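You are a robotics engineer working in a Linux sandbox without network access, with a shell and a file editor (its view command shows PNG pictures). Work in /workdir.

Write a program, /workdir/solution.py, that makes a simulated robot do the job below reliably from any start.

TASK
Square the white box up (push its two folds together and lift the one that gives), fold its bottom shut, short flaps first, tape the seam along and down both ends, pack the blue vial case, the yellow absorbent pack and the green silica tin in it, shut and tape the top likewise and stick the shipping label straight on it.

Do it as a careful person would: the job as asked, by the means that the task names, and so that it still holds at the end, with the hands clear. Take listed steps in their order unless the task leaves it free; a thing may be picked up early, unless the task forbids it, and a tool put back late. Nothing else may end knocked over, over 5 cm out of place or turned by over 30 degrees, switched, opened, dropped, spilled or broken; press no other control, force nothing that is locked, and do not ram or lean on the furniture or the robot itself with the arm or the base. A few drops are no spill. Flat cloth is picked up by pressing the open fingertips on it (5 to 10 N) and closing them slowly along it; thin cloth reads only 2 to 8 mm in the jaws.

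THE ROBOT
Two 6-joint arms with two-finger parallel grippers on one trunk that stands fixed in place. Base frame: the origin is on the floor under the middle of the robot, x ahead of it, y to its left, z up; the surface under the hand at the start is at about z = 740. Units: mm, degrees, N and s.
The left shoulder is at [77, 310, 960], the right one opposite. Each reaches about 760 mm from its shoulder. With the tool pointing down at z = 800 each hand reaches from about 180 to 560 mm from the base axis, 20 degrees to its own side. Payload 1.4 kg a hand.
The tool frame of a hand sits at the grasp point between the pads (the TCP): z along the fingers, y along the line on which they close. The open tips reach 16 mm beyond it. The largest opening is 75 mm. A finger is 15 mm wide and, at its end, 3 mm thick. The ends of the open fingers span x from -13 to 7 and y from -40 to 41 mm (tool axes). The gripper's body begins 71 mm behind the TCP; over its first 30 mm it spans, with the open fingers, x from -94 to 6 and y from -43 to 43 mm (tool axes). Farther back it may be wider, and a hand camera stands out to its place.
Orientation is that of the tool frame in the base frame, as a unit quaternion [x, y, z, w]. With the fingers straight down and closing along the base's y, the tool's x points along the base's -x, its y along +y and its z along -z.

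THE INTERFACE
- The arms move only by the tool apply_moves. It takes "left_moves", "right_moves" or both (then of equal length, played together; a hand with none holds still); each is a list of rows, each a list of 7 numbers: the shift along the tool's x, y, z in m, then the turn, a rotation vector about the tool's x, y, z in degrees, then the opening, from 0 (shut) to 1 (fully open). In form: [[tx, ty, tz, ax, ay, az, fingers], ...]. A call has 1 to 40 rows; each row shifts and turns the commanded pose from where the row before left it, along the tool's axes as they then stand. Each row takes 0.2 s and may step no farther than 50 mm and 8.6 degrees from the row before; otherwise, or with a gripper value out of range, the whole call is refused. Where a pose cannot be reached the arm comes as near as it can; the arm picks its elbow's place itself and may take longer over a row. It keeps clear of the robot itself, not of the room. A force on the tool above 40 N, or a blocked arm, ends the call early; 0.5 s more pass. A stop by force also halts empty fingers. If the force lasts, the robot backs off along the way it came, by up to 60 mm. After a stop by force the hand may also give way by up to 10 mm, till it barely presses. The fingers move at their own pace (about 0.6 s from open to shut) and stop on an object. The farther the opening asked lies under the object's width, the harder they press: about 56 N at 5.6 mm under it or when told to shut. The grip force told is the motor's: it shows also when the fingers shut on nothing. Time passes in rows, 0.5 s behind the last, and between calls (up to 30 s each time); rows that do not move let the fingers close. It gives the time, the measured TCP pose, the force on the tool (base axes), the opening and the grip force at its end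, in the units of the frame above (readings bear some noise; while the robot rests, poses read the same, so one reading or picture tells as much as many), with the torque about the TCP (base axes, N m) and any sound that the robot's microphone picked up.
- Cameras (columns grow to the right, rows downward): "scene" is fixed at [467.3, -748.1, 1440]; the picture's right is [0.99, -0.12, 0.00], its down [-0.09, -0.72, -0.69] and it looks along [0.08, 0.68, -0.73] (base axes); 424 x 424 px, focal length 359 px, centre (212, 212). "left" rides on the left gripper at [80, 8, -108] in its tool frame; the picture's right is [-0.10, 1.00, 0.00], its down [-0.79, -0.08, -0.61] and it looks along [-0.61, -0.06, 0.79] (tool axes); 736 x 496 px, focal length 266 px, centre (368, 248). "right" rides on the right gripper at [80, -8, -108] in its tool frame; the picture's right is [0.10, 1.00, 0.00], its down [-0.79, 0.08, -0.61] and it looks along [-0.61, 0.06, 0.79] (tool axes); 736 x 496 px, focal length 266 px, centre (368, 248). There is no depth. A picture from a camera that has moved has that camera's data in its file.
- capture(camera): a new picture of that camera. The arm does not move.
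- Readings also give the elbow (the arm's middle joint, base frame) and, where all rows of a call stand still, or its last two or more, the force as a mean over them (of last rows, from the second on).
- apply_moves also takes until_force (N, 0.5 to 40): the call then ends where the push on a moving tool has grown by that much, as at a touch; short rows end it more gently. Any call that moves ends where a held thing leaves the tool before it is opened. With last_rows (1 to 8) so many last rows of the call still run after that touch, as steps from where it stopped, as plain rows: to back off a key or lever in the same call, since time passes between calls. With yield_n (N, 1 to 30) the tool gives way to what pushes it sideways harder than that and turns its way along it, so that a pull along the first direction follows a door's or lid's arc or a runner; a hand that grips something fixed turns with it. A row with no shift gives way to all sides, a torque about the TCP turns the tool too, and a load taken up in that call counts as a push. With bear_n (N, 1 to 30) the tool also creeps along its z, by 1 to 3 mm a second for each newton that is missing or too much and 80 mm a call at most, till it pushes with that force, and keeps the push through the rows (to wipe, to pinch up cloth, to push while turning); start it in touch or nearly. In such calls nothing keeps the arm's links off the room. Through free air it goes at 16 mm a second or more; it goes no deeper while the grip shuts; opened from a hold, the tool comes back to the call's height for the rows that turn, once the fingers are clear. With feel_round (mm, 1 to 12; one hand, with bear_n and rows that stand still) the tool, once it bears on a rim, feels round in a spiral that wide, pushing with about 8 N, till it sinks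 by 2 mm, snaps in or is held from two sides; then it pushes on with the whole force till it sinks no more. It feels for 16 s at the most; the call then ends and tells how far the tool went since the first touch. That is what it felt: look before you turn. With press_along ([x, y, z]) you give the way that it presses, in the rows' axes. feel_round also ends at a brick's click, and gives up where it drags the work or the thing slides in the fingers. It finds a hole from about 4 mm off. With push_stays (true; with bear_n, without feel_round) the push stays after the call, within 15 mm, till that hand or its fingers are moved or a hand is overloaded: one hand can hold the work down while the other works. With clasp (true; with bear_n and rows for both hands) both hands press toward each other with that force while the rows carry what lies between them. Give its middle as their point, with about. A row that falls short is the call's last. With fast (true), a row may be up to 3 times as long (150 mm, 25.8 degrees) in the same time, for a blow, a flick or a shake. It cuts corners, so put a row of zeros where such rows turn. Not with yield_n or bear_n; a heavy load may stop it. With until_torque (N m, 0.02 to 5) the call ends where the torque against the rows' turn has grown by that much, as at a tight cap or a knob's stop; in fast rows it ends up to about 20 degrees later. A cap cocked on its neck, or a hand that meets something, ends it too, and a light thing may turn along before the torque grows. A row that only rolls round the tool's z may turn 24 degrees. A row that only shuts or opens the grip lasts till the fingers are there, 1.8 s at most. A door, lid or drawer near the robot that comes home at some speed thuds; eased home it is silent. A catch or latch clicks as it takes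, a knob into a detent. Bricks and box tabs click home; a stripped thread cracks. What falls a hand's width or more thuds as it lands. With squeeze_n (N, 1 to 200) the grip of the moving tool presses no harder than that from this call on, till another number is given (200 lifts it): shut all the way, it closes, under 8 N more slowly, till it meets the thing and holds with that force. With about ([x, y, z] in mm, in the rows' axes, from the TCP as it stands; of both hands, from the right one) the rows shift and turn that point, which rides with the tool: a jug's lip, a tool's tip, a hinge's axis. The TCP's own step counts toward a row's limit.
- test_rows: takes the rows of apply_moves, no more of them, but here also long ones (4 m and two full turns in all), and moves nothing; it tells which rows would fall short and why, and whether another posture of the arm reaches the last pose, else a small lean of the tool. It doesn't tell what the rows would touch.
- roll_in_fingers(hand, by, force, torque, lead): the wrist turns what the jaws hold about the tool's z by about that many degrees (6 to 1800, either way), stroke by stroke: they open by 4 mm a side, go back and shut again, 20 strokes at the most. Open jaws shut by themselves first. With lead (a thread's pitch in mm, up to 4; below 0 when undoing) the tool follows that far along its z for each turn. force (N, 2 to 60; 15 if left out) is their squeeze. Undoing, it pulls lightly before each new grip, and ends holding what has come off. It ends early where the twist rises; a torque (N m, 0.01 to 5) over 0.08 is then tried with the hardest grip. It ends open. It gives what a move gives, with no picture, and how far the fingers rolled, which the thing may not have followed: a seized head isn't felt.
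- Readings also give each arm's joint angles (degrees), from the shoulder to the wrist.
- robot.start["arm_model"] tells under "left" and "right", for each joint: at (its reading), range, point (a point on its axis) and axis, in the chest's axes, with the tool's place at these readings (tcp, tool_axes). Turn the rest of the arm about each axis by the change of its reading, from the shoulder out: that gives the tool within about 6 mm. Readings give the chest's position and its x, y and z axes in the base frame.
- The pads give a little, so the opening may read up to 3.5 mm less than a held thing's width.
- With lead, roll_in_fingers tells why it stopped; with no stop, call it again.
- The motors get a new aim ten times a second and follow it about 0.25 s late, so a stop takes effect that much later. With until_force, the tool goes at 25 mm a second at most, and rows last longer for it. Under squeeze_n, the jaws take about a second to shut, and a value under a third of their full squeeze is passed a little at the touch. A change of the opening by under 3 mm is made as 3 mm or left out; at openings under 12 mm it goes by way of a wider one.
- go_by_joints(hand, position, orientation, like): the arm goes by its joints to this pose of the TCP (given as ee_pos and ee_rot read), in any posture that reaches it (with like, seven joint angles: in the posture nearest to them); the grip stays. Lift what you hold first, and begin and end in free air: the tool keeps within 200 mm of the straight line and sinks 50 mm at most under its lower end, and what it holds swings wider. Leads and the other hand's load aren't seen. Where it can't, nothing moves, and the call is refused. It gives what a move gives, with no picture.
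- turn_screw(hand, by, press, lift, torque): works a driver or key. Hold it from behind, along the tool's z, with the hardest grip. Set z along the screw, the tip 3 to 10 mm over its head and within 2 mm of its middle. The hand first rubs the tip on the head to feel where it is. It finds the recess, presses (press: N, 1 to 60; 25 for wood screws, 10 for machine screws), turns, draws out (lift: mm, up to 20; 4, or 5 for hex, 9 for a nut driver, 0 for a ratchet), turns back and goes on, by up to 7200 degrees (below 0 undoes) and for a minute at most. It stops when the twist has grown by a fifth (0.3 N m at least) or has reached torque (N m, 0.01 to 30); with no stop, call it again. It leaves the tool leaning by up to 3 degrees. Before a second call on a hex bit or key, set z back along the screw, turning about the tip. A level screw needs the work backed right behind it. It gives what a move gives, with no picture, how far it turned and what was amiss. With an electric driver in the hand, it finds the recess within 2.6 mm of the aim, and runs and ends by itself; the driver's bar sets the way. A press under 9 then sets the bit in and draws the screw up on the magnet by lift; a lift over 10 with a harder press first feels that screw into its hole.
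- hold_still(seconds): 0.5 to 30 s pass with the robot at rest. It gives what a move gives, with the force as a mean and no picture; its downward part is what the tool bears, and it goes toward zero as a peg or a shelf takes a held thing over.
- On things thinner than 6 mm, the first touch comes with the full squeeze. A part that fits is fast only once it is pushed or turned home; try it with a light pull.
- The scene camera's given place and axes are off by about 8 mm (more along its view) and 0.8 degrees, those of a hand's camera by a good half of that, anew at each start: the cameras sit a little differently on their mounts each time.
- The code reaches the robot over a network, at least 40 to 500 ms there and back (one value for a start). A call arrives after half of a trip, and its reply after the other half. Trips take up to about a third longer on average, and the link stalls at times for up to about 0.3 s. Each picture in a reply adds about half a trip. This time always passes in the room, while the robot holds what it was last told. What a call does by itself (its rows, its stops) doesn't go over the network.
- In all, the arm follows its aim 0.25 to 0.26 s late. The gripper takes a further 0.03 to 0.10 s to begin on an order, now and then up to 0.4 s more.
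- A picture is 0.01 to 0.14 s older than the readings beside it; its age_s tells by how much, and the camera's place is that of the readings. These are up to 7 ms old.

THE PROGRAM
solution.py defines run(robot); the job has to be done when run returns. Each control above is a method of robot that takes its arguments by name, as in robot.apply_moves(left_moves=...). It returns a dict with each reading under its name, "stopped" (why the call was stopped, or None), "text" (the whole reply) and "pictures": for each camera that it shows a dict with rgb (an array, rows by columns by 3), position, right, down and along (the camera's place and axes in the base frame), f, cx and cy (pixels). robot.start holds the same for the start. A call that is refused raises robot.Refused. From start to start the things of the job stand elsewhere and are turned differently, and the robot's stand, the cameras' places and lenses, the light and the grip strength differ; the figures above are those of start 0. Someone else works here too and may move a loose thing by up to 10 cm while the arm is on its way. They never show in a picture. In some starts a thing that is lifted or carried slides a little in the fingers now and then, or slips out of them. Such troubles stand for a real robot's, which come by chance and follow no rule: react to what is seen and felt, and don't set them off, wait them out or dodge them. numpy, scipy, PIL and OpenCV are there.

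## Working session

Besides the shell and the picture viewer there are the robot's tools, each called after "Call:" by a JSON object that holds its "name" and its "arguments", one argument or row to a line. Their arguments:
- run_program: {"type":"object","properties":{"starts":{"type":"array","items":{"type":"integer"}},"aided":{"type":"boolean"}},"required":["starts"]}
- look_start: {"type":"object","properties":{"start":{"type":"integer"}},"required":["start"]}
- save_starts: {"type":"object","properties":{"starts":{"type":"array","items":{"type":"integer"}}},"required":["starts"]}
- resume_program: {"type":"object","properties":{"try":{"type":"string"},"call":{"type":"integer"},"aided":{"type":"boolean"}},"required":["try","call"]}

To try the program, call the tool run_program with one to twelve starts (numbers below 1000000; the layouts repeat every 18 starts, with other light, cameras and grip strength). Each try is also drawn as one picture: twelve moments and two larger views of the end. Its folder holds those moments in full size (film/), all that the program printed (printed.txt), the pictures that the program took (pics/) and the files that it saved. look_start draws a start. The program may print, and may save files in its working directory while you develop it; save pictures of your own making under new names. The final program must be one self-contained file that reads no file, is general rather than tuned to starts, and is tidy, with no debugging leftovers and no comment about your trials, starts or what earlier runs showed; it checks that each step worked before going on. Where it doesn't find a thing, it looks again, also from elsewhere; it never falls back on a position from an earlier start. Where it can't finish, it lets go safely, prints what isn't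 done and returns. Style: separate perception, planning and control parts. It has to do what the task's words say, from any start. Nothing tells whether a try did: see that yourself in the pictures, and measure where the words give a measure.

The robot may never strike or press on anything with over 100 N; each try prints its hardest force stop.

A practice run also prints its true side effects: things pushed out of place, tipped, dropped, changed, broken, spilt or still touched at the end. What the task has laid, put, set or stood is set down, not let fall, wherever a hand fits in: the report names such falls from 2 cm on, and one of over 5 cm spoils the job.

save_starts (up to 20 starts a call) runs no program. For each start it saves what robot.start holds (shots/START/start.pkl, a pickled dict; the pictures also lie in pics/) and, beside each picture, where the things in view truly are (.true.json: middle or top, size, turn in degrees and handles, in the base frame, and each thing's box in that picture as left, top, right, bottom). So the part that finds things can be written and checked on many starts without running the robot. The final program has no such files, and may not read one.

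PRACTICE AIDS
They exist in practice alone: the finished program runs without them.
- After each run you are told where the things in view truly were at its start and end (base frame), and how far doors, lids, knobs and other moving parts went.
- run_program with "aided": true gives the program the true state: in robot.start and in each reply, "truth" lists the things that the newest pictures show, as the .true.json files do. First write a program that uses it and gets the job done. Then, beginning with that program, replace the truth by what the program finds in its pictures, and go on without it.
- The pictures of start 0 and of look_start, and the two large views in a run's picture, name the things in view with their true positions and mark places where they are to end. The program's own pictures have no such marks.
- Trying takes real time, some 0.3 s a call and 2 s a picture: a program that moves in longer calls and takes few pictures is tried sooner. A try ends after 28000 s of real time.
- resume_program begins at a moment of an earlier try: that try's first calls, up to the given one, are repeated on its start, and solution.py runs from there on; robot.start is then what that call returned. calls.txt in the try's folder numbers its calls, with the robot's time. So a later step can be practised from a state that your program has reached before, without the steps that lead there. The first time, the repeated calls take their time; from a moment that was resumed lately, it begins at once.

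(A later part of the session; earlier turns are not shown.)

Call:
{"name": "run_program", "arguments": {
  "starts": [68,69,70,71,72,73,74,75,76,77],
  "aided": true
}}

```text
start 68: the program ran to its end; ended at 1441 s after 619 calls; force stops 0; side effects: none; picture: runs/130_start68/film.png
truly, at the start (base frame, mm): white box middle [455.0, -44.0, 742.0], turned -83.0 degrees; blue vial case middle [514.0, 340.0, 759.0], turned 24.0 degrees; white box inside top [410.0, -49.0, 818.0], turned -83.0 degrees; yellow absorbent pack middle [352.0, 200.0, 755.0], turned -90.0 degrees; green silica tin middle [313.0, -319.0, 758.0], turned -84.0 degrees; shipping label middle [446.0, 176.0, 815.0], turned -99.0 degrees; white box front bottom flap middle [366.0, -55.0, 742.0], turned to 0.0 degrees (shut 90.0, open 0.0); white box left bottom flap middle [366.0, -19.0, 748.0], turned to 0.0 degrees (shut 90.0, open 0.0); white box back bottom flap middle [384.0, -203.0, 751.0], turned to 0.0 degrees (shut 90.0, open 0.0); white box left wall middle [451.0, -9.0, 748.0], turned to 2.0 degrees (shut 90.0, open 0.0); white box right bottom flap middle [392.0, -238.0, 744.0], turned to -0.0 degrees (shut 90.0, open 0.0); white box back wall middle [472.0, -193.0, 751.0], turned to 178.0 degrees (shut 90.0, open 0.0); white box right wall middle [476.0, -228.0, 744.0], turned to 2.0 degrees (shut 90.0, open 0.0); white box left top flap middle [535.0, 1.0, 748.0], turned to 0.0 degrees (shut 90.0, open 0.0); white box front top flap middle [543.0, -34.0, 742.0], turned to 0.0 degrees (shut 90.0, open 0.0); white box back top flap middle [560.0, -183.0, 751.0], turned to 0.0 degrees (shut 90.0, open 0.0)
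truly, at the end (base frame, mm): white box middle [533.0, -108.0, 792.0], turned -59.0 degrees; shipping label middle [436.0, -166.0, 845.0], turned -149.0 degrees; white box back top flap middle [434.0, -168.0, 843.0], turned to 90.2 degrees (shut 90.0, open 0.0); white box back wall middle [402.0, -188.0, 792.0], turned to 90.3 degrees (shut 90.0, open 0.0); white box left top flap middle [430.0, -85.0, 839.0], turned to 89.9 degrees (shut 90.0, open 0.0); white box right top flap middle [505.0, -211.0, 839.0], turned to 89.9 degrees (shut 90.0, open 0.0); white box front top flap middle [501.0, -128.0, 843.0], turned to 90.2 degrees (shut 90.0, open 0.0); label feeder middle [472.0, 172.0, 777.0], turned -99.0 degrees; white box left wall middle [410.0, -52.0, 792.0], turned to 89.7 degrees (shut 90.0, open 0.0); white box back bottom flap middle [434.0, -168.0, 742.0], turned to 90.0 degrees (shut 90.0, open 0.0); white box right wall middle [525.0, -244.0, 792.0], turned to 89.7 degrees (shut 90.0, open 0.0); red tape gun middle [562.0, -462.0, 769.0], turned -6.0 degrees
truly, parts that move: white box front bottom flap turns from 90 (shut) to 0 (open) degrees: 0 at the start, -1.5 to 90.3 on the way, 90 at the end; white box left bottom flap turns from 90 (shut) to 0 (open) degrees: 0 at the start, 0 to 150 on the way, 89.7 at the end; white box back bottom flap turns from 90 (shut) to 0 (open) degrees: 0 at the start, -1.4 to 90.3 on the way, 90 at the end; white box left wall turns from 90 (shut) to 0 (open) degrees: 2 at the start, 2 to 103.4 on the way, 89.7 at the end; white box right bottom flap turns from 90 (shut) to 0 (open) degrees: -0 at the start, -0.6 to 133.3 on the way, 89.7 at the end; white box back wall turns from 90 (shut) to 0 (open) degrees: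 178 at the start, 76.6 to 178 on the way, 90.3 at the end; white box right wall turns from 90 (shut) to 0 (open) degrees: 2 at the start, 2 to 103.4 on the way, 89.7 at the end; white box left top flap turns from 90 (shut) to 0 (open) degrees: 0 at the start, -1.5 to 147.7 on the way, 89.9 at the end
[193] A try failed, as the tape gun has slid in the fingers.
[317] A try failed, as a move was stopped: stopped in row 6 (left hand): the held thing left the tool; the commanded pose is now the measured one.
[355]  FAIL packing (360,-17,98) marg1@above5=4 body1@lower7=4 feeder/0@take2=10
[355]  FAIL setting_aside (353,207,-90) feeder/0@take2=9
[619] END cpu 256

start 69: the program ran to its end; ended at 1571 s after 636 calls; force stops 1, the hardest at 46 N; side effects: none; picture: runs/130_start69/film.png
truly, at the start (base frame, mm): blue vial case middle [632.0, 219.0, 759.0], turned 148.0 degrees; white box inside top [400.0, 125.0, 818.0], turned -90.0 degrees; yellow absorbent pack middle [339.0, 291.0, 755.0], turned -93.0 degrees; green silica tin middle [350.0, -215.0, 758.0], turned -90.0 degrees; shipping label middle [565.0, 390.0, 815.0], turned -90.0 degrees; white box back bottom flap middle [356.0, -25.0, 751.0], turned to 0.0 degrees (shut 90.0, open 0.0); white box back wall middle [445.0, -25.0, 751.0], turned to 178.0 degrees (shut 90.0, open 0.0); white box right wall middle [445.0, -60.0, 744.0], turned to 2.0 degrees (shut 90.0, open 0.0); white box front bottom flap middle [356.0, 125.0, 742.0], turned to 0.0 degrees (shut 90.0, open 0.0); white box left bottom flap middle [360.0, 160.0, 748.0], turned to 0.0 degrees (shut 90.0, open 0.0); white box left wall middle [445.0, 160.0, 748.0], turned to 2.0 degrees (shut 90.0, open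 0.0); white box back top flap middle [534.0, -25.0, 751.0], turned to 0.0 degrees (shut 90.0, open 0.0); white box left top flap middle [530.0, 160.0, 748.0], turned to 0.0 degrees (shut 90.0, open 0.0); white box front top flap middle [534.0, 125.0, 742.0], turned to 0.0 degrees (shut 90.0, open 0.0); red tape gun middle [479.0, -296.0, 769.0], turned 10.0 degrees; label feeder middle [591.0, 390.0, 777.0], turned -90.0 degrees
truly, at the end (base frame, mm): white box middle [562.0, -62.0, 792.0], turned -37.0 degrees; shipping label middle [500.0, -147.0, 845.0], turned -128.0 degrees; white box back top flap middle [494.0, -156.0, 843.0], turned to 90.3 degrees (shut 90.0, open 0.0); white box left top flap middle [458.0, -80.0, 839.0], turned to 90.1 degrees (shut 90.0, open 0.0); white box back wall middle [471.0, -187.0, 792.0], turned to 91.0 degrees (shut 90.0, open 0.0); white box left wall middle [427.0, -57.0, 792.0], turned to 89.0 degrees (shut 90.0, open 0.0); red tape gun middle [473.0, -300.0, 769.0], turned 10.0 degrees; white box front top flap middle [539.0, -93.0, 843.0], turned to 90.3 degrees (shut 90.0, open 0.0); white box right top flap middle [575.0, -169.0, 838.0], turned to 92.1 degrees (shut 90.0, open 0.0); label feeder middle [591.0, 390.0, 777.0], turned -90.0 degrees
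truly, parts that move: white box back bottom flap turns from 90 (shut) to 0 (open) degrees: 0 at the start, -1.4 to 90.3 on the way, 90 at the end; white box back wall turns from 90 (shut) to 0 (open) degrees: 178 at the start, 75.4 to 178 on the way, 91 at the end; white box right wall turns from 90 (shut) to 0 (open) degrees: 2 at the start, 2 to 91.3 on the way, 89 at the end; white box front bottom flap turns from 90 (shut) to 0 (open) degrees: 0 at the start, -0.4 to 90.3 on the way, 90 at the end; white box left bottom flap turns from 90 (shut) to 0 (open) degrees: 0 at the start, 0 to 150.7 on the way, 89.7 at the end; white box left wall turns from 90 (shut) to 0 (open) degrees: 2 at the start, 2 to 104.6 on the way, 89 at the end; white box back top flap turns from 90 (shut) to 0 (open) degrees: 0 at the start, 0 to 90.4 on the way, 90.3 at the end; white box left top flap turns from 90 (shut) to 0 (open) degrees: 0 at the start, -0.6 to 150 on the way, 90.1 at the end
[294]  FAIL packing (418,-16,94) marg1@lift4=11 body1@leave9=14
[439] A try failed, as a move was stopped: stopped in row 36 (left hand): the force on the tool passed its limit at 46 N (the readings are from after the stop); the commanded pose is now the measured one.
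[465] A try failed, as a short flap has sprung back too far.
[636] END cpu 216

start 70: the program ran to its end; ended at 1296 s after 598 calls; force stops 0; side effects: none; picture: runs/130_start70/film.png
truly, at the start (base frame, mm): blue vial case middle [437.0, 341.0, 759.0], turned -73.0 degrees; white box inside top [447.0, -62.0, 818.0], turned -107.0 degrees; yellow absorbent pack middle [385.0, 146.0, 755.0], turned 150.0 degrees; green silica tin middle [390.0, -367.0, 758.0], turned -58.0 degrees; shipping label middle [706.0, 212.0, 815.0], turned -106.0 degrees; white box back bottom flap middle [360.0, -193.0, 751.0], turned to 0.0 degrees (shut 90.0, open 0.0); white box left bottom flap middle [419.0, -17.0, 748.0], turned to 0.0 degrees (shut 90.0, open 0.0); white box right bottom flap middle [354.0, -227.0, 744.0], turned to -0.0 degrees (shut 90.0, open 0.0); white box front bottom flap middle [404.0, -49.0, 742.0], turned to 0.0 degrees (shut 90.0, open 0.0); white box back wall middle [445.0, -219.0, 751.0], turned to 178.0 degrees (shut 90.0, open 0.0); white box right wall middle [435.0, -252.0, 744.0], turned to 2.0 degrees (shut 90.0, open 0.0); white box left wall middle [500.0, -42.0, 748.0], turned to 2.0 degrees (shut 90.0, open 0.0); white box back top flap middle [530.0, -245.0, 751.0], turned to 0.0 degrees (shut 90.0, open 0.0); white box right top flap middle [516.0, -277.0, 744.0], turned to -0.0 degrees (shut 90.0, open 0.0); white box front top flap middle [574.0, -102.0, 742.0], turned to 0.0 degrees (shut 90.0, open 0.0); white box left top flap middle [581.0, -67.0, 748.0], turned to 0.0 degrees (shut 90.0, open 0.0)
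truly, at the end (base frame, mm): white box middle [545.0, -122.0, 792.0], turned -44.0 degrees; shipping label middle [471.0, -203.0, 845.0], turned -134.0 degrees; white box back top flap middle [466.0, -206.0, 843.0], turned to 90.3 degrees (shut 90.0, open 0.0); white box left top flap middle [439.0, -127.0, 839.0], turned to 90.0 degrees (shut 90.0, open 0.0); white box back wall middle [440.0, -234.0, 792.0], turned to 90.3 degrees (shut 90.0, open 0.0); white box left wall middle [412.0, -101.0, 792.0], turned to 89.7 degrees (shut 90.0, open 0.0); white box front top flap middle [519.0, -150.0, 843.0], turned to 90.3 degrees (shut 90.0, open 0.0); white box right top flap middle [546.0, -229.0, 839.0], turned to 90.0 degrees (shut 90.0, open 0.0); white box back bottom flap middle [466.0, -206.0, 742.0], turned to 90.0 degrees (shut 90.0, open 0.0); white box right wall middle [573.0, -255.0, 792.0], turned to 89.7 degrees (shut 90.0, open 0.0)
truly, parts that move: white box back bottom flap turns from 90 (shut) to 0 (open) degrees: 0 at the start, 0 to 90.3 on the way, 90 at the end; white box left bottom flap turns from 90 (shut) to 0 (open) degrees: 0 at the start, -0.3 to 149.4 on the way, 89.7 at the end; white box right bottom flap turns from 90 (shut) to 0 (open) degrees: -0 at the start, -0.6 to 133.6 on the way, 89.7 at the end; white box front bottom flap turns from 90 (shut) to 0 (open) degrees: 0 at the start, 0 to 90.3 on the way, 90 at the end; white box back wall turns from 90 (shut) to 0 (open) degrees: 178 at the start, 75 to 178 on the way, 90.3 at the end; white box right wall turns from 90 (shut) to 0 (open) degrees: 2 at the start, 2 to 105 on the way, 89.7 at the end; white box left wall turns from 90 (shut) to 0 (open) degrees: 2 at the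 start, 2 to 105 on the way, 89.7 at the end; white box back top flap turns from 90 (shut) to 0 (open) degrees: 0 at the start, 0 to 90.3 on the way, 90.3 at the end
[598] END cpu 172

start 71: the program ran to its end; ended at 1402 s after 601 calls; force stops 0; side effects: none; picture: runs/130_start71/film.png
truly, at the start (base frame, mm): white box middle [447.0, -57.0, 742.0], turned -103.0 degrees; blue vial case middle [435.0, 223.0, 759.0], turned -177.0 degrees; white box inside top [404.0, -47.0, 818.0], turned -103.0 degrees; yellow absorbent pack middle [318.0, 228.0, 755.0], turned -69.0 degrees; green silica tin middle [348.0, -351.0, 758.0], turned -92.0 degrees; shipping label middle [570.0, 182.0, 815.0], turned -77.0 degrees; white box left bottom flap middle [372.0, -4.0, 748.0], turned to 0.0 degrees (shut 90.0, open 0.0); white box back bottom flap middle [328.0, -183.0, 751.0], turned to 0.0 degrees (shut 90.0, open 0.0); white box front bottom flap middle [361.0, -37.0, 742.0], turned to 0.0 degrees (shut 90.0, open 0.0); white box right bottom flap middle [324.0, -219.0, 744.0], turned to -0.0 degrees (shut 90.0, open 0.0); white box left wall middle [455.0, -22.0, 748.0], turned to 2.0 degrees (shut 90.0, open 0.0); label feeder middle [595.0, 188.0, 777.0], turned -77.0 degrees; white box back wall middle [414.0, -203.0, 751.0], turned to 178.0 degrees (shut 90.0, open 0.0); white box right wall middle [407.0, -237.0, 744.0], turned to 2.0 degrees (shut 90.0, open 0.0); white box left top flap middle [538.0, -41.0, 748.0], turned to 0.0 degrees (shut 90.0, open 0.0); white box front top flap middle [534.0, -76.0, 742.0], turned to 0.0 degrees (shut 90.0, open 0.0)
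truly, at the end (base frame, mm): white box middle [562.0, -110.0, 792.0], turned -47.0 degrees; shipping label middle [484.0, -185.0, 845.0], turned -137.0 degrees; white box back top flap middle [480.0, -191.0, 843.0], turned to 90.2 degrees (shut 90.0, open 0.0); white box left top flap middle [457.0, -110.0, 839.0], turned to 90.0 degrees (shut 90.0, open 0.0); white box back wall middle [452.0, -217.0, 792.0], turned to 91.2 degrees (shut 90.0, open 0.0); white box left wall middle [430.0, -82.0, 792.0], turned to 88.8 degrees (shut 90.0, open 0.0); white box front top flap middle [534.0, -136.0, 843.0], turned to 90.3 degrees (shut 90.0, open 0.0); white box right top flap middle [557.0, -218.0, 839.0], turned to 90.0 degrees (shut 90.0, open 0.0); white box back bottom flap middle [480.0, -191.0, 742.0], turned to 90.0 degrees (shut 90.0, open 0.0); white box right wall middle [583.0, -246.0, 792.0], turned to 88.8 degrees (shut 90.0, open 0.0); label feeder middle [595.0, 188.0, 777.0], turned -77.0 degrees; red tape gun middle [547.0, -430.0, 769.0], turned 6.0 degrees
truly, parts that move: white box left bottom flap turns from 90 (shut) to 0 (open) degrees: 0 at the start, -0.5 to 151.5 on the way, 89.7 at the end; white box back bottom flap turns from 90 (shut) to 0 (open) degrees: 0 at the start, -1.4 to 90.3 on the way, 90 at the end; white box front bottom flap turns from 90 (shut) to 0 (open) degrees: 0 at the start, -1 to 90.3 on the way, 90 at the end; white box right bottom flap turns from 90 (shut) to 0 (open) degrees: -0 at the start, -0.5 to 132 on the way, 89.7 at the end; white box left wall turns from 90 (shut) to 0 (open) degrees: 2 at the start, 2 to 103.5 on the way, 88.8 at the end; white box back wall turns from 90 (shut) to 0 (open) degrees: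 178 at the start, 76.5 to 178 on the way, 91.2 at the end; white box right wall turns from 90 (shut) to 0 (open) degrees: 2 at the start, 2 to 103.5 on the way, 88.8 at the end; white box left top flap turns from 90 (shut) to 0 (open) degrees: 0 at the start, -1.4 to 151.5 on the way, 90 at the end
[601] END cpu 225

start 72: the program ran to its end; ended at 1257 s after 559 calls; force stops 0; side effects: none; picture: runs/130_start72/film.png
truly, at the start (base frame, mm): white box middle [494.0, -88.0, 742.0], turned -62.0 degrees; blue vial case middle [515.0, 113.0, 759.0], turned 126.0 degrees; white box inside top [455.0, -109.0, 818.0], turned -62.0 degrees; yellow absorbent pack middle [463.0, 281.0, 755.0], turned 157.0 degrees; green silica tin middle [442.0, -369.0, 758.0], turned -77.0 degrees; shipping label middle [638.0, 187.0, 815.0], turned -85.0 degrees; white box front bottom flap middle [416.0, -130.0, 742.0], turned to 0.0 degrees (shut 90.0, open 0.0); white box left bottom flap middle [402.0, -97.0, 748.0], turned to 0.0 degrees (shut 90.0, open 0.0); white box back bottom flap middle [487.0, -262.0, 751.0], turned to 0.0 degrees (shut 90.0, open 0.0); white box left wall middle [477.0, -57.0, 748.0], turned to 2.0 degrees (shut 90.0, open 0.0); white box back wall middle [565.0, -220.0, 751.0], turned to 178.0 degrees (shut 90.0, open 0.0); white box left top flap middle [552.0, -17.0, 748.0], turned to 0.0 degrees (shut 90.0, open 0.0); white box front top flap middle [572.0, -46.0, 742.0], turned to 0.0 degrees (shut 90.0, open 0.0); white box back top flap middle [643.0, -178.0, 751.0], turned to 0.0 degrees (shut 90.0, open 0.0)
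truly, at the end (base frame, mm): white box middle [555.0, -102.0, 792.0], turned -42.0 degrees; shipping label middle [638.0, 187.0, 815.0], turned -85.0 degrees; red tape gun middle [575.0, -449.0, 769.0], turned 55.0 degrees; white box right wall middle [586.0, -234.0, 792.0], turned to 89.7 degrees (shut 90.0, open 0.0); white box right top flap middle [558.0, -208.0, 839.0], turned to 90.0 degrees (shut 90.0, open 0.0); white box back wall middle [452.0, -216.0, 792.0], turned to 90.3 degrees (shut 90.0, open 0.0); white box back top flap middle [478.0, -188.0, 843.0], turned to 90.3 degrees (shut 90.0, open 0.0); white box back bottom flap middle [478.0, -188.0, 742.0], turned to 90.0 degrees (shut 90.0, open 0.0); white box front top flap middle [529.0, -130.0, 843.0], turned to 90.3 degrees (shut 90.0, open 0.0); white box left top flap middle [449.0, -109.0, 839.0], turned to 90.0 degrees (shut 90.0, open 0.0)
truly, parts that move: white box front bottom flap turns from 90 (shut) to 0 (open) degrees: 0 at the start, -1.5 to 90.3 on the way, 90 at the end; white box left bottom flap turns from 90 (shut) to 0 (open) degrees: 0 at the start, 0 to 148.2 on the way, 89.7 at the end; white box back bottom flap turns from 90 (shut) to 0 (open) degrees: 0 at the start, -1.5 to 90.3 on the way, 90 at the end; white box left wall turns from 90 (shut) to 0 (open) degrees: 2 at the start, 2 to 105.9 on the way, 89.7 at the end; white box back wall turns from 90 (shut) to 0 (open) degrees: 178 at the start, 74.1 to 178 on the way, 90.3 at the end; white box left top flap turns from 90 (shut) to 0 (open) degrees: 0 at the start, -1.5 to 147.9 on the way, 90 at the end; white box front top flap turns from 90 (shut) to 0 (open) degrees: 0 at the start, -8 to 90.3 on the way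, 90.3 at the end; white box back top flap turns from 90 (shut) to 0 (open) degrees: 0 at the start, -0.1 to 90.3 on the way, 90.3 at the end
[322]  FAIL packing (465,51,125) marg1@above5=5 body1@lower7=8 fing1@take2=4
[539] A try failed, as an arm fell short of its aim.
[543] A try failed, as the right arm finds no free way.
[547] A try failed, as the right arm finds no free way.
[550] A try failed, as the right arm finds no free way.
[553] A try failed, as the right arm finds no free way.
[556] A try failed, as the right arm finds no free way.
[559] A try failed, as the right arm finds no free way.
[559] ERR Trouble('7 tries in a row failed') ['persist:2602']

start 73: the program ran to its end; ended at 1212 s after 576 calls; force stops 0; side effects: none; picture: runs/130_start73/film.png
truly, at the start (base frame, mm): white box middle [521.0, 4.0, 742.0], turned -98.0 degrees; blue vial case middle [455.0, 374.0, 759.0], turned 42.0 degrees; white box inside top [477.0, 10.0, 818.0], turned -98.0 degrees; yellow absorbent pack middle [450.0, 214.0, 755.0], turned -142.0 degrees; green silica tin middle [444.0, -349.0, 758.0], turned -124.0 degrees; shipping label middle [738.0, 274.0, 815.0], turned -89.0 degrees; white box back bottom flap middle [413.0, -132.0, 751.0], turned to 0.0 degrees (shut 90.0, open 0.0); white box right bottom flap middle [412.0, -168.0, 744.0], turned to -0.0 degrees (shut 90.0, open 0.0); white box front bottom flap middle [433.0, 16.0, 742.0], turned to 0.0 degrees (shut 90.0, open 0.0); white box back wall middle [501.0, -144.0, 751.0], turned to 178.0 degrees (shut 90.0, open 0.0); white box right wall middle [496.0, -179.0, 744.0], turned to 2.0 degrees (shut 90.0, open 0.0); white box left bottom flap middle [442.0,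 50.0, 748.0], turned to 0.0 degrees (shut 90.0, open 0.0); white box left wall middle [526.0, 39.0, 748.0], turned to 2.0 degrees (shut 90.0, open 0.0); white box back top flap middle [589.0, -156.0, 751.0], turned to 0.0 degrees (shut 90.0, open 0.0); white box right top flap middle [580.0, -191.0, 744.0], turned to -0.0 degrees (shut 90.0, open 0.0); white box front top flap middle [609.0, -8.0, 742.0], turned to 0.0 degrees (shut 90.0, open 0.0)
truly, at the end (base frame, mm): white box middle [553.0, -114.0, 792.0], turned -44.0 degrees; shipping label middle [477.0, -190.0, 845.0], turned -133.0 degrees; white box back top flap middle [476.0, -200.0, 843.0], turned to 90.3 degrees (shut 90.0, open 0.0); white box left top flap middle [449.0, -119.0, 839.0], turned to 90.0 degrees (shut 90.0, open 0.0); white box back wall middle [450.0, -227.0, 792.0], turned to 91.4 degrees (shut 90.0, open 0.0); white box left wall middle [420.0, -93.0, 792.0], turned to 88.6 degrees (shut 90.0, open 0.0); white box front top flap middle [527.0, -141.0, 843.0], turned to 90.3 degrees (shut 90.0, open 0.0); white box right top flap middle [554.0, -222.0, 839.0], turned to 90.0 degrees (shut 90.0, open 0.0); white box right wall middle [582.0, -248.0, 792.0], turned to 88.6 degrees (shut 90.0, open 0.0); red tape gun middle [657.0, -340.0, 769.0], turned -1.0 degrees
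truly, parts that move: white box back bottom flap turns from 90 (shut) to 0 (open) degrees: 0 at the start, -0.5 to 90.3 on the way, 90 at the end; white box right bottom flap turns from 90 (shut) to 0 (open) degrees: -0 at the start, -0.1 to 134.5 on the way, 89.7 at the end; white box front bottom flap turns from 90 (shut) to 0 (open) degrees: 0 at the start, 0 to 90.3 on the way, 90 at the end; white box back wall turns from 90 (shut) to 0 (open) degrees: 178 at the start, 72.8 to 178 on the way, 91.4 at the end; white box right wall turns from 90 (shut) to 0 (open) degrees: 2 at the start, 2 to 107.2 on the way, 88.6 at the end; white box left bottom flap turns from 90 (shut) to 0 (open) degrees: 0 at the start, -0.3 to 149.1 on the way, 89.7 at the end; white box left wall turns from 90 (shut) to 0 (open) degrees: 2 at the start, 2 to 107.2 on the way, 88.6 at the end; white box back top flap turns from 90 (shut) to 0 (open) degrees: 0 at the start, 0 to 90.3 on the way, 90.3 at the end
[576] END cpu 169

start 74: the program ran to its end; ended at 1312 s after 609 calls; force stops 0; side effects: none; picture: runs/130_start74/film.png
truly, at the start (base frame, mm): white box middle [479.0, -13.0, 742.0], turned -67.0 degrees; blue vial case middle [423.0, 171.0, 759.0], turned 1.0 degrees; white box inside top [437.0, -30.0, 818.0], turned -67.0 degrees; yellow absorbent pack middle [462.0, 286.0, 755.0], turned 118.0 degrees; green silica tin middle [464.0, -350.0, 758.0], turned -80.0 degrees; shipping label middle [583.0, 311.0, 815.0], turned -76.0 degrees; white box front bottom flap middle [397.0, -47.0, 742.0], turned to 0.0 degrees (shut 90.0, open 0.0); white box left bottom flap middle [387.0, -13.0, 748.0], turned to 0.0 degrees (shut 90.0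, open 0.0); white box back bottom flap middle [454.0, -185.0, 751.0], turned to 0.0 degrees (shut 90.0, open 0.0); white box right bottom flap middle [471.0, -216.0, 744.0], turned to -0.0 degrees (shut 90.0, open 0.0); white box left wall middle [465.0, 20.0, 748.0], turned to 2.0 degrees (shut 90.0, open 0.0); white box back wall middle [536.0, -151.0, 751.0], turned to 178.0 degrees (shut 90.0, open 0.0); white box right wall middle [550.0, -184.0, 744.0], turned to 2.0 degrees (shut 90.0, open 0.0); white box left top flap middle [544.0, 52.0, 748.0], turned to 0.0 degrees (shut 90.0, open 0.0); white box front top flap middle [561.0, 21.0, 742.0], turned to 0.0 degrees (shut 90.0, open 0.0); white box back top flap middle [618.0, -117.0, 751.0], turned to 0.0 degrees (shut 90.0, open 0.0)
truly, at the end (base frame, mm): white box middle [542.0, -115.0, 792.0], turned -44.0 degrees; shipping label middle [470.0, -200.0, 845.0], turned -133.0 degrees; white box back top flap middle [464.0, -199.0, 843.0], turned to 90.3 degrees (shut 90.0, open 0.0); white box left top flap middle [437.0, -119.0, 839.0], turned to 90.0 degrees (shut 90.0, open 0.0); white box back wall middle [437.0, -227.0, 792.0], turned to 91.2 degrees (shut 90.0, open 0.0); white box left wall middle [410.0, -93.0, 792.0], turned to 88.8 degrees (shut 90.0, open 0.0); white box front top flap middle [516.0, -142.0, 843.0], turned to 90.3 degrees (shut 90.0, open 0.0); white box right top flap middle [542.0, -222.0, 839.0], turned to 90.2 degrees (shut 90.0, open 0.0); white box back bottom flap middle [464.0, -199.0, 742.0], turned to 90.0 degrees (shut 90.0, open 0.0); white box right wall middle [570.0, -249.0, 792.0], turned to 88.8 degrees (shut 90.0, open 0.0); label feeder middle [609.0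, 317.0, 777.0], turned -76.0 degrees; red tape gun middle [521.0, -479.0, 769.0], turned 7.0 degrees
truly, parts that move: white box front bottom flap turns from 90 (shut) to 0 (open) degrees: 0 at the start, 0 to 90.3 on the way, 90 at the end; white box left bottom flap turns from 90 (shut) to 0 (open) degrees: 0 at the start, -1 to 152 on the way, 89.7 at the end; white box back bottom flap turns from 90 (shut) to 0 (open) degrees: 0 at the start, -0.5 to 90.3 on the way, 90 at the end; white box right bottom flap turns from 90 (shut) to 0 (open) degrees: -0 at the start, -0.5 to 137 on the way, 89.7 at the end; white box left wall turns from 90 (shut) to 0 (open) degrees: 2 at the start, 2 to 104.8 on the way, 88.8 at the end; white box back wall turns from 90 (shut) to 0 (open) degrees: 178 at the start, 75.2 to 178 on the way, 91.2 at the end; white box right wall turns from 90 (shut) to 0 (open) degrees: 2 at the start, 2 to 97.3 on the way, 88.8 at the end; white box left top flap turns from 90 (shut) to 0 (open) degrees: 0 at the start, -0.6 to 149.6 on the way, 90 at the end
[332]  FAIL packing (379,111,93) marg1@above5=10 body1@lower8=6 edge@ready0=4 feeder/0@take2=5
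[609] END cpu 198

start 75: the program ran to its end; ended at 1234 s after 603 calls; force stops 0; side effects: none; picture: runs/130_start75/film.png
truly, at the start (base frame, mm): white box middle [479.0, 126.0, 742.0], turned -80.0 degrees; blue vial case middle [466.0, 339.0, 759.0], turned 81.0 degrees; white box inside top [435.0, 119.0, 818.0], turned -80.0 degrees; yellow absorbent pack middle [543.0, 507.0, 755.0], turned -157.0 degrees; green silica tin middle [482.0, -202.0, 758.0], turned -80.0 degrees; shipping label middle [663.0, 347.0, 815.0], turned -121.0 degrees; white box back bottom flap middle [418.0, -37.0, 751.0], turned to 0.0 degrees (shut 90.0, open 0.0); white box right bottom flap middle [428.0, -71.0, 744.0], turned to -0.0 degrees (shut 90.0, open 0.0); white box front bottom flap middle [391.0, 111.0, 742.0], turned to 0.0 degrees (shut 90.0, open 0.0); white box left bottom flap middle [389.0, 146.0, 748.0], turned to 0.0 degrees (shut 90.0, open 0.0); white box back wall middle [505.0, -21.0, 751.0], turned to 178.0 degrees (shut 90.0, open 0.0); white box right wall middle [512.0, -56.0, 744.0], turned to 2.0 degrees (shut 90.0, open 0.0); white box left wall middle [473.0, 161.0, 748.0], turned to 2.0 degrees (shut 90.0, open 0.0); white box back top flap middle [593.0, -5.0, 751.0], turned to 0.0 degrees (shut 90.0, open 0.0); white box right top flap middle [595.0, -40.0, 744.0], turned to -0.0 degrees (shut 90.0, open 0.0); white box front top flap middle [566.0, 142.0, 742.0], turned to 0.0 degrees (shut 90.0, open 0.0)
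truly, at the end (base frame, mm): white box middle [567.0, -102.0, 792.0], turned -44.0 degrees; shipping label middle [496.0, -180.0, 845.0], turned -134.0 degrees; white box back top flap middle [487.0, -185.0, 843.0], turned to 90.3 degrees (shut 90.0, open 0.0); white box left top flap middle [461.0, -106.0, 839.0], turned to 89.9 degrees (shut 90.0, open 0.0); white box back wall middle [461.0, -213.0, 792.0], turned to 90.1 degrees (shut 90.0, open 0.0); white box left wall middle [433.0, -80.0, 792.0], turned to 89.9 degrees (shut 90.0, open 0.0); white box front top flap middle [541.0, -129.0, 843.0], turned to 90.2 degrees (shut 90.0, open 0.0); white box right top flap middle [567.0, -208.0, 839.0], turned to 89.9 degrees (shut 90.0, open 0.0); white box back bottom flap middle [487.0, -185.0, 742.0], turned to 90.0 degrees (shut 90.0, open 0.0); white box right wall middle [595.0, -234.0, 792.0], turned to 89.9 degrees (shut 90.0, open 0.0)
truly, parts that move: white box back bottom flap turns from 90 (shut) to 0 (open) degrees: 0 at the start, -1.1 to 90.3 on the way, 90 at the end; white box right bottom flap turns from 90 (shut) to 0 (open) degrees: -0 at the start, -0.1 to 131.1 on the way, 89.7 at the end; white box front bottom flap turns from 90 (shut) to 0 (open) degrees: 0 at the start, -0.9 to 90.3 on the way, 90 at the end; white box left bottom flap turns from 90 (shut) to 0 (open) degrees: 0 at the start, 0 to 145.7 on the way, 89.7 at the end; white box back wall turns from 90 (shut) to 0 (open) degrees: 178 at the start, 73.4 to 178 on the way, 90.1 at the end; white box right wall turns from 90 (shut) to 0 (open) degrees: 2 at the start, 2 to 106.6 on the way, 89.9 at the end; white box left wall turns from 90 (shut) to 0 (open) degrees: 2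 at the start, 2 to 106.6 on the way, 89.9 at the end; white box back top flap turns from 90 (shut) to 0 (open) degrees: 0 at the start, 0 to 90.3 on the way, 90.3 at the end
[539] A try failed, as the tape gun has been moved.
[603] END cpu 172

start 76: the program ran to its end; ended at 1506 s after 661 calls; force stops 0; side effects: none; picture: runs/130_start76/film.png
truly, at the start (base frame, mm): white box middle [495.0, -25.0, 742.0], turned -90.0 degrees; blue vial case middle [490.0, 277.0, 759.0], turned 91.0 degrees; white box inside top [450.0, -25.0, 818.0], turned -90.0 degrees; yellow absorbent pack middle [490.0, 149.0, 755.0], turned -100.0 degrees; green silica tin middle [400.0, -365.0, 758.0], turned -90.0 degrees; shipping label middle [615.0, 240.0, 815.0], turned -90.0 degrees; white box back bottom flap middle [406.0, -175.0, 751.0], turned to 0.0 degrees (shut 90.0, open 0.0); white box front bottom flap middle [406.0, -25.0, 742.0], turned to 0.0 degrees (shut 90.0, open 0.0); white box left bottom flap middle [410.0, 10.0, 748.0], turned to 0.0 degrees (shut 90.0, open 0.0); white box back wall middle [495.0, -175.0, 751.0], turned to 178.0 degrees (shut 90.0, open 0.0); white box left wall middle [495.0, 10.0, 748.0], turned to 2.0 degrees (shut 90.0, open 0.0); white box back top flap middle [584.0, -175.0, 751.0], turned to 0.0 degrees (shut 90.0, open 0.0); white box front top flap middle [584.0, -25.0, 742.0], turned to 0.0 degrees (shut 90.0, open 0.0); white box left top flap middle [580.0, 10.0, 748.0], turned to 0.0 degrees (shut 90.0, open 0.0)
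truly, at the end (base frame, mm): white box middle [540.0, -120.0, 792.0], turned -44.0 degrees; shipping label middle [467.0, -199.0, 845.0], turned -135.0 degrees; white box back top flap middle [462.0, -205.0, 843.0], turned to 90.3 degrees (shut 90.0, open 0.0); white box left top flap middle [436.0, -124.0, 839.0], turned to 90.0 degrees (shut 90.0, open 0.0); white box back wall middle [436.0, -233.0, 792.0], turned to 91.5 degrees (shut 90.0, open 0.0); white box left wall middle [408.0, -98.0, 792.0], turned to 88.5 degrees (shut 90.0, open 0.0); white box front top flap middle [513.0, -147.0, 843.0], turned to 90.2 degrees (shut 90.0, open 0.0); white box right top flap middle [540.0, -228.0, 839.0], turned to 90.0 degrees (shut 90.0, open 0.0); white box back bottom flap middle [462.0, -205.0, 742.0], turned to 90.0 degrees (shut 90.0, open 0.0); white box right wall middle [568.0, -254.0, 792.0], turned to 88.5 degrees (shut 90.0, open 0.0); label feeder middle [641.0, 240.0, 777.0], turned -90.0 degrees; red tape gun middle [533.0, -445.0, 769.0], turned 9.0 degrees
truly, parts that move: white box back bottom flap turns from 90 (shut) to 0 (open) degrees: 0 at the start, -0.8 to 90.3 on the way, 90 at the end; white box front bottom flap turns from 90 (shut) to 0 (open) degrees: 0 at the start, -0.6 to 90.3 on the way, 90 at the end; white box left bottom flap turns from 90 (shut) to 0 (open) degrees: 0 at the start, -0.6 to 151.7 on the way, 89.7 at the end; white box back wall turns from 90 (shut) to 0 (open) degrees: 178 at the start, 74.4 to 178 on the way, 91.5 at the end; white box left wall turns from 90 (shut) to 0 (open) degrees: 2 at the start, 2 to 105.6 on the way, 88.5 at the end; white box back top flap turns from 90 (shut) to 0 (open) degrees: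 0 at the start, 0 to 90.3 on the way, 90.3 at the end; white box front top flap turns from 90 (shut) to 0 (open) degrees: 0 at the start, -8.9 to 90.3 on the way, 90.2 at the end; white box left top flap turns from 90 (shut) to 0 (open) degrees: 0 at the start, -1.5 to 151.3 on the way, 90 at the end
[284] A try failed, as the left hand cannot reach [465. 153. 864.].
[534] A try failed, as the tape has not taken hold on the end wall.
[661] END cpu 248

start 77: the program ran to its end; ended at 1335 s after 560 calls; force stops 0; side effects: none; picture: runs/130_start77/film.png
truly, at the start (base frame, mm): white box middle [438.0, 32.0, 742.0], turned -107.0 degrees; blue vial case middle [534.0, 458.0, 759.0], turned 82.0 degrees; white box inside top [396.0, 45.0, 818.0], turned -107.0 degrees; yellow absorbent pack middle [338.0, 268.0, 755.0], turned 180.0 degrees; green silica tin middle [335.0, -242.0, 758.0], turned -113.0 degrees; shipping label middle [591.0, 262.0, 815.0], turned -60.0 degrees; white box back bottom flap middle [310.0, -86.0, 751.0], turned to 0.0 degrees (shut 90.0, open 0.0); white box right bottom flap middle [304.0, -120.0, 744.0], turned to -0.0 degrees (shut 90.0, open 0.0); white box front bottom flap middle [353.0, 58.0, 742.0], turned to 0.0 degrees (shut 90.0, open 0.0); white box left bottom flap middle [367.0, 90.0, 748.0], turned to 0.0 degrees (shut 90.0, open 0.0); white box back wall middle [395.0, -111.0, 751.0], turned to 178.0 degrees (shut 90.0, open 0.0); white box right wall middle [385.0, -145.0, 744.0], turned to 2.0 degrees (shut 90.0, open 0.0); white box left wall middle [448.0, 66.0, 748.0], turned to 2.0 degrees (shut 90.0, open 0.0); white box back top flap middle [480.0, -137.0, 751.0], turned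 to 0.0 degrees (shut 90.0, open 0.0); white box right top flap middle [467.0, -169.0, 744.0], turned to -0.0 degrees (shut 90.0, open 0.0); white box front top flap middle [523.0, 7.0, 742.0], turned to 0.0 degrees (shut 90.0, open 0.0)
truly, at the end (base frame, mm): white box middle [548.0, -10.0, 792.0], turned -64.0 degrees; shipping label middle [451.0, -61.0, 845.0], turned -153.0 degrees; white box back top flap middle [445.0, -62.0, 843.0], turned to 90.3 degrees (shut 90.0, open 0.0); white box back wall middle [410.0, -79.0, 792.0], turned to 90.4 degrees (shut 90.0, open 0.0); white box left top flap middle [447.0, 22.0, 839.0], turned to 90.0 degrees (shut 90.0, open 0.0); white box right top flap middle [512.0, -111.0, 839.0], turned to 90.0 degrees (shut 90.0, open 0.0); white box left wall middle [430.0, 56.0, 792.0], turned to 89.6 degrees (shut 90.0, open 0.0); white box right wall middle [528.0, -145.0, 792.0], turned to 89.6 degrees (shut 90.0, open 0.0); white box front top flap middle [514.0, -27.0, 843.0], turned to 90.2 degrees (shut 90.0, open 0.0); white box back bottom flap middle [445.0, -62.0, 742.0], turned to 90.0 degrees (shut 90.0, open 0.0); red tape gun middle [569.0, -344.0, 769.0], turned 13.0 degrees; label feeder middle [614.0, 275.0, 777.0], turned -60.0 degrees
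truly, parts that move: white box back bottom flap turns from 90 (shut) to 0 (open) degrees: 0 at the start, -1.5 to 90.3 on the way, 90 at the end; white box right bottom flap turns from 90 (shut) to 0 (open) degrees: -0 at the start, -0.3 to 135.5 on the way, 89.7 at the end; white box front bottom flap turns from 90 (shut) to 0 (open) degrees: 0 at the start, -1.5 to 90.3 on the way, 90 at the end; white box left bottom flap turns from 90 (shut) to 0 (open) degrees: 0 at the start, -0.5 to 150.9 on the way, 89.7 at the end; white box back wall turns from 90 (shut) to 0 (open) degrees: 178 at the start, 74.3 to 178 on the way, 90.4 at the end; white box right wall turns from 90 (shut) to 0 (open) degrees: 2 at the start, 2 to 105.7 on the way, 89.6 at the end; white box left wall turns from 90 (shut) to 0 (open) degrees: 2 at the start, 2 to 105.7 on the way, 89.6 at the end; white box back top flap turns from 90 (shut) to 0 (open) degrees: 0 at the start, 0 to 90.4 on the way, 90.3 at the end
[560] END cpu 175
```

```bash
cd /workdir && grep -n "== 11" -A45 runs/130_start72/log.txt | cut -c1-220; tail -32 runs/130_start72/moves.txt | cut -c1-250
```

```text
194:== 11 call 532 t=1146
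195-   put the tape gun back
196- returning_gun  w5.9 2s  marg1@ready0=6
197-  [536] pe gun (577,-432,54) T (590,-413,55) z769 0s
198-  [537] TEXT right hand out of reach, approached as far as the arm can: row 1 (row 1: joint 4 at its end (1 is at the shoulder); short by 3.0 mm and 0.0 degrees)
199-A try failed, as an arm fell short of its aim.
200-== r539 call 539 t=1162
201-A try failed, as the right arm finds no free way.
202-== r543 call 543 t=1168
203-A try failed, as the right arm finds no free way.
204-== r547 call 547 t=1188
205-A try failed, as the right arm finds no free way.
206-== r550 call 550 t=1204
207-A try failed, as the right arm finds no free way.
208-== r553 call 553 t=1222
209-A try failed, as the right arm finds no free way.
210-== r556 call 556 t=1239
211-A try failed, as the right arm finds no free way.
212-ERR Trouble('7 tries in a row failed') ['persist:2602']
213-== err call 559 t=1256
495 pick_up 6r | r at [545 -511 807] off [2.4 1. -3.7] 0d ask [0 0 0] push [-1 -1 8] F [-1 0 -6] w 21.8
498 tape 51r | r at [661 -299 1006] off [3.2 0.4 1.7] 1d ask [0 0 0] push [0 -2 5] F [0 -1 -2] w 21.8 | l at [439 -115 945] off [-3.5 -3. 2.7] 0d ask [0 0 0] push [1 -1 -3] F [-2 3 -1] w 74.5
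502 start_tape 1r | l at [437 -114 941] off [-2.1 -3.1 2.2] 0d ask [0 0 0] push [1 -1 -2] F [-5 6 -2] w 74.5 | r at [621 -288 821] off [5.4 -0.2 2.5] 1d ask [0 0 0] push [1 0 3] F [-7 2 -5] w 21.8
503 start_tape 31r | l at [451 -128 846] off [-8.5 2.6 -7.7] 2d ask [0 0 -26] push [-1 1 -22] F [0 -1 25] w 73.8
505 start_tape 44r | r at [578 -247 868] off [0.8 0.5 -2.2] 1d ask [0 0 0] push [0 -2 7] F [6 -1 -3] w 21.8
506 start_tape 26r | r at [519 -192 858] off [10.2 -6.1 -1.6] 2d ask [0 0 -6] push [-2 -2 2] F [5 0 2] w 21.8
507 start_tape 14r | l at [451 -128 881] off [-3.7 -2.5 -2.5] 1d ask [0 0 0] push [0 0 2] F [-1 1 -2] w 74.5 | r at [519 -192 858] off [9.5 -5.8 -1.5] 2d ask [0 0 -6] push [-2 -2 2] F [3 -1 2] w 21.8
508 start_tape 12r | l at [507 -108 887] off [-3.8 -0.6 0.4] 1d ask [0 0 0] push [0 0 1] F [2 0 1] w 46.6
509 start_tape 9r | l at [507 -107 846] off [-2.7 -1.2 -1.2] 0d ask [0 0 -12] push [0 2 -11] F [1 0 13] w 46.5 | r at [519 -192 858] off [9.2 -5.5 -1.5] 2d ask [0 0 -6] push [-2 -2 2] F [2 -1 1] w 21.8
513 finish_tape 112r | l at [508 -107 846] off [-6.1 2. -8.4] 2d ask [0 0 -28] push [0 4 -25] F [1 -1 26] w 46.6 | r at [409 -89 798] off [2.9 -1.4 -0.5] 1d ask [4 -3 0] push [-5 -3 6] F [-5 3 -1] w 21.8
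514 finish_tape 25r | r at [409 -89 792] off [6.7 6.4 5.4] 2d ask [3 -3 0] push [-9 -8 15] F [-3 5 -4] w 21.8
515 finish_tape 21r | l at [508 -107 881] off [-3.1 -1.4 0.2] 0d ask [0 0 0] push [0 1 1] F [0 -1 -2] w 46.6 | r at [395 -75 891] off [3.7 -0. -1.1] 1d ask [0 0 0] push [-10 -3 14] F [1 0 -6] w 21.8
517 put_back 46r | l at [319 222 984] off [-2.3 -3.8 5.1] 1d ask [0 0 0] push [6 -4 -12] F [1 0 1] w 74.6 | r at [545 -511 807] off [5.9 -3.6 0.7] 1d ask [0 0 0] push [3 1 4] F [-2 2 -4] w 21.8
518 put_down 13r | r at [545 -511 747] off [5.4 -2.3 2.1] 1d ask [0 0 0] push [3 1 2] F [-4 2 -1] w 21.8
519 put_down 2r | r at [545 -511 747] off [6.4 -0.8 0.4] 1d ask [0 0 0] push [1 -1 0] F [-5 2 1] w 52.8
520 put_down 7r | r at [533 -527 819] off [5.5 0.1 -3.4] 0d ask [0 0 0] push [0 -3 3] F [-5 4 0] w 52.8
533 prepare 31r | r at [517 -557 811] off [6.7 -2.7 1.8] 0d ask [0 0 0] push [5 -3 -3] F [-1 1 1] w 52.8 | l at [319 222 984] off [-3.1 -3.6 4.3] 1d ask [0 0 0] push [6 -4 -11] F [0 0 -1] w 74.6
539 prepare 1r | r at [521 -555 811] off [3.5 -3.9 0.5] 0d ask [0 0 0] push [0 0 0] F [0 0 0] w 52.8 | l at [319 222 984] off [-3.1 -3.6 4.3] 1d ask [0 0 0] push [0 0 0] F [0 -1 0] w 74.6
542 withdraw 2r | l at [316 219 988] off [0. 0. 0.] 0d ask [0 0 0] push [0 0 0] F [1 0 -1] w 74.6
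543 withdraw 11r | l at [274 240 1052] off [2. -0.2 -0.5] 1d ask [0 0 0] push [-2 0 3] F [-1 -1 -1] w 74.6
543 withdraw 2r | r at [525 -558 812] off [-0.2 0.2 -0.5] 0d ask [0 0 0] push [0 0 0] F [-1 1 -1] w 52.8
546 withdraw 2r | l at [276 240 1052] off [0.2 -0. -0.4] 0d ask [0 0 0] push [-1 0 1] F [1 1 0] w 74.6
547 withdraw 11r | l at [233 261 1116] off [1. 1.3 0.5] 0d ask [0 0 0] push [0 0 -1] F [0 -1 -2] w 74.6
547 withdraw 2r | r at [525 -559 812] off [-0.1 0. 0.4] 0d ask [0 0 0] push [0 0 0] F [-1 0 -1] w 52.8
550 withdraw 2r | l at [234 262 1117] off [0.1 -0.1 0.5] 0d ask [0 0 0] push [1 0 -1] F [0 -1 0] w 74.6
550 withdraw 2r | r at [524 -558 811] off [0. 0. 0.] 0d ask [0 0 0] push [0 0 0] F [-1 0 0] w 52.8
553 withdraw 2r | l at [234 262 1117] off [0. 0. 0.] 0d ask [0 0 0] push [0 0 0] F [-1 0 -1] w 74.6
553 withdraw 2r | r at [524 -558 811] off [0. 0. 0.] 0d ask [0 0 0] push [0 0 0] F [0 0 0] w 52.8
556 withdraw 2r | l at [234 262 1117] off [0. 0. 0.] 0d ask [0 0 0] push [0 0 0] F [0 0 0] w 74.6
556 withdraw 2r | r at [524 -558 811] off [0. 0. 0.] 0d ask [0 0 0] push [0 0 0] F [0 0 0] w 52.8
559 withdraw 2r | l at [234 262 1117] off [0. 0. 0.] 0d ask [0 0 0] push [0 0 0] F [-1 -1 0] w 74.6
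559 withdraw 2r | r at [524 -558 811] off [0. 0. 0.] 0d ask [0 0 0] push [0 0 0] F [0 0 -1] w 52.8
```

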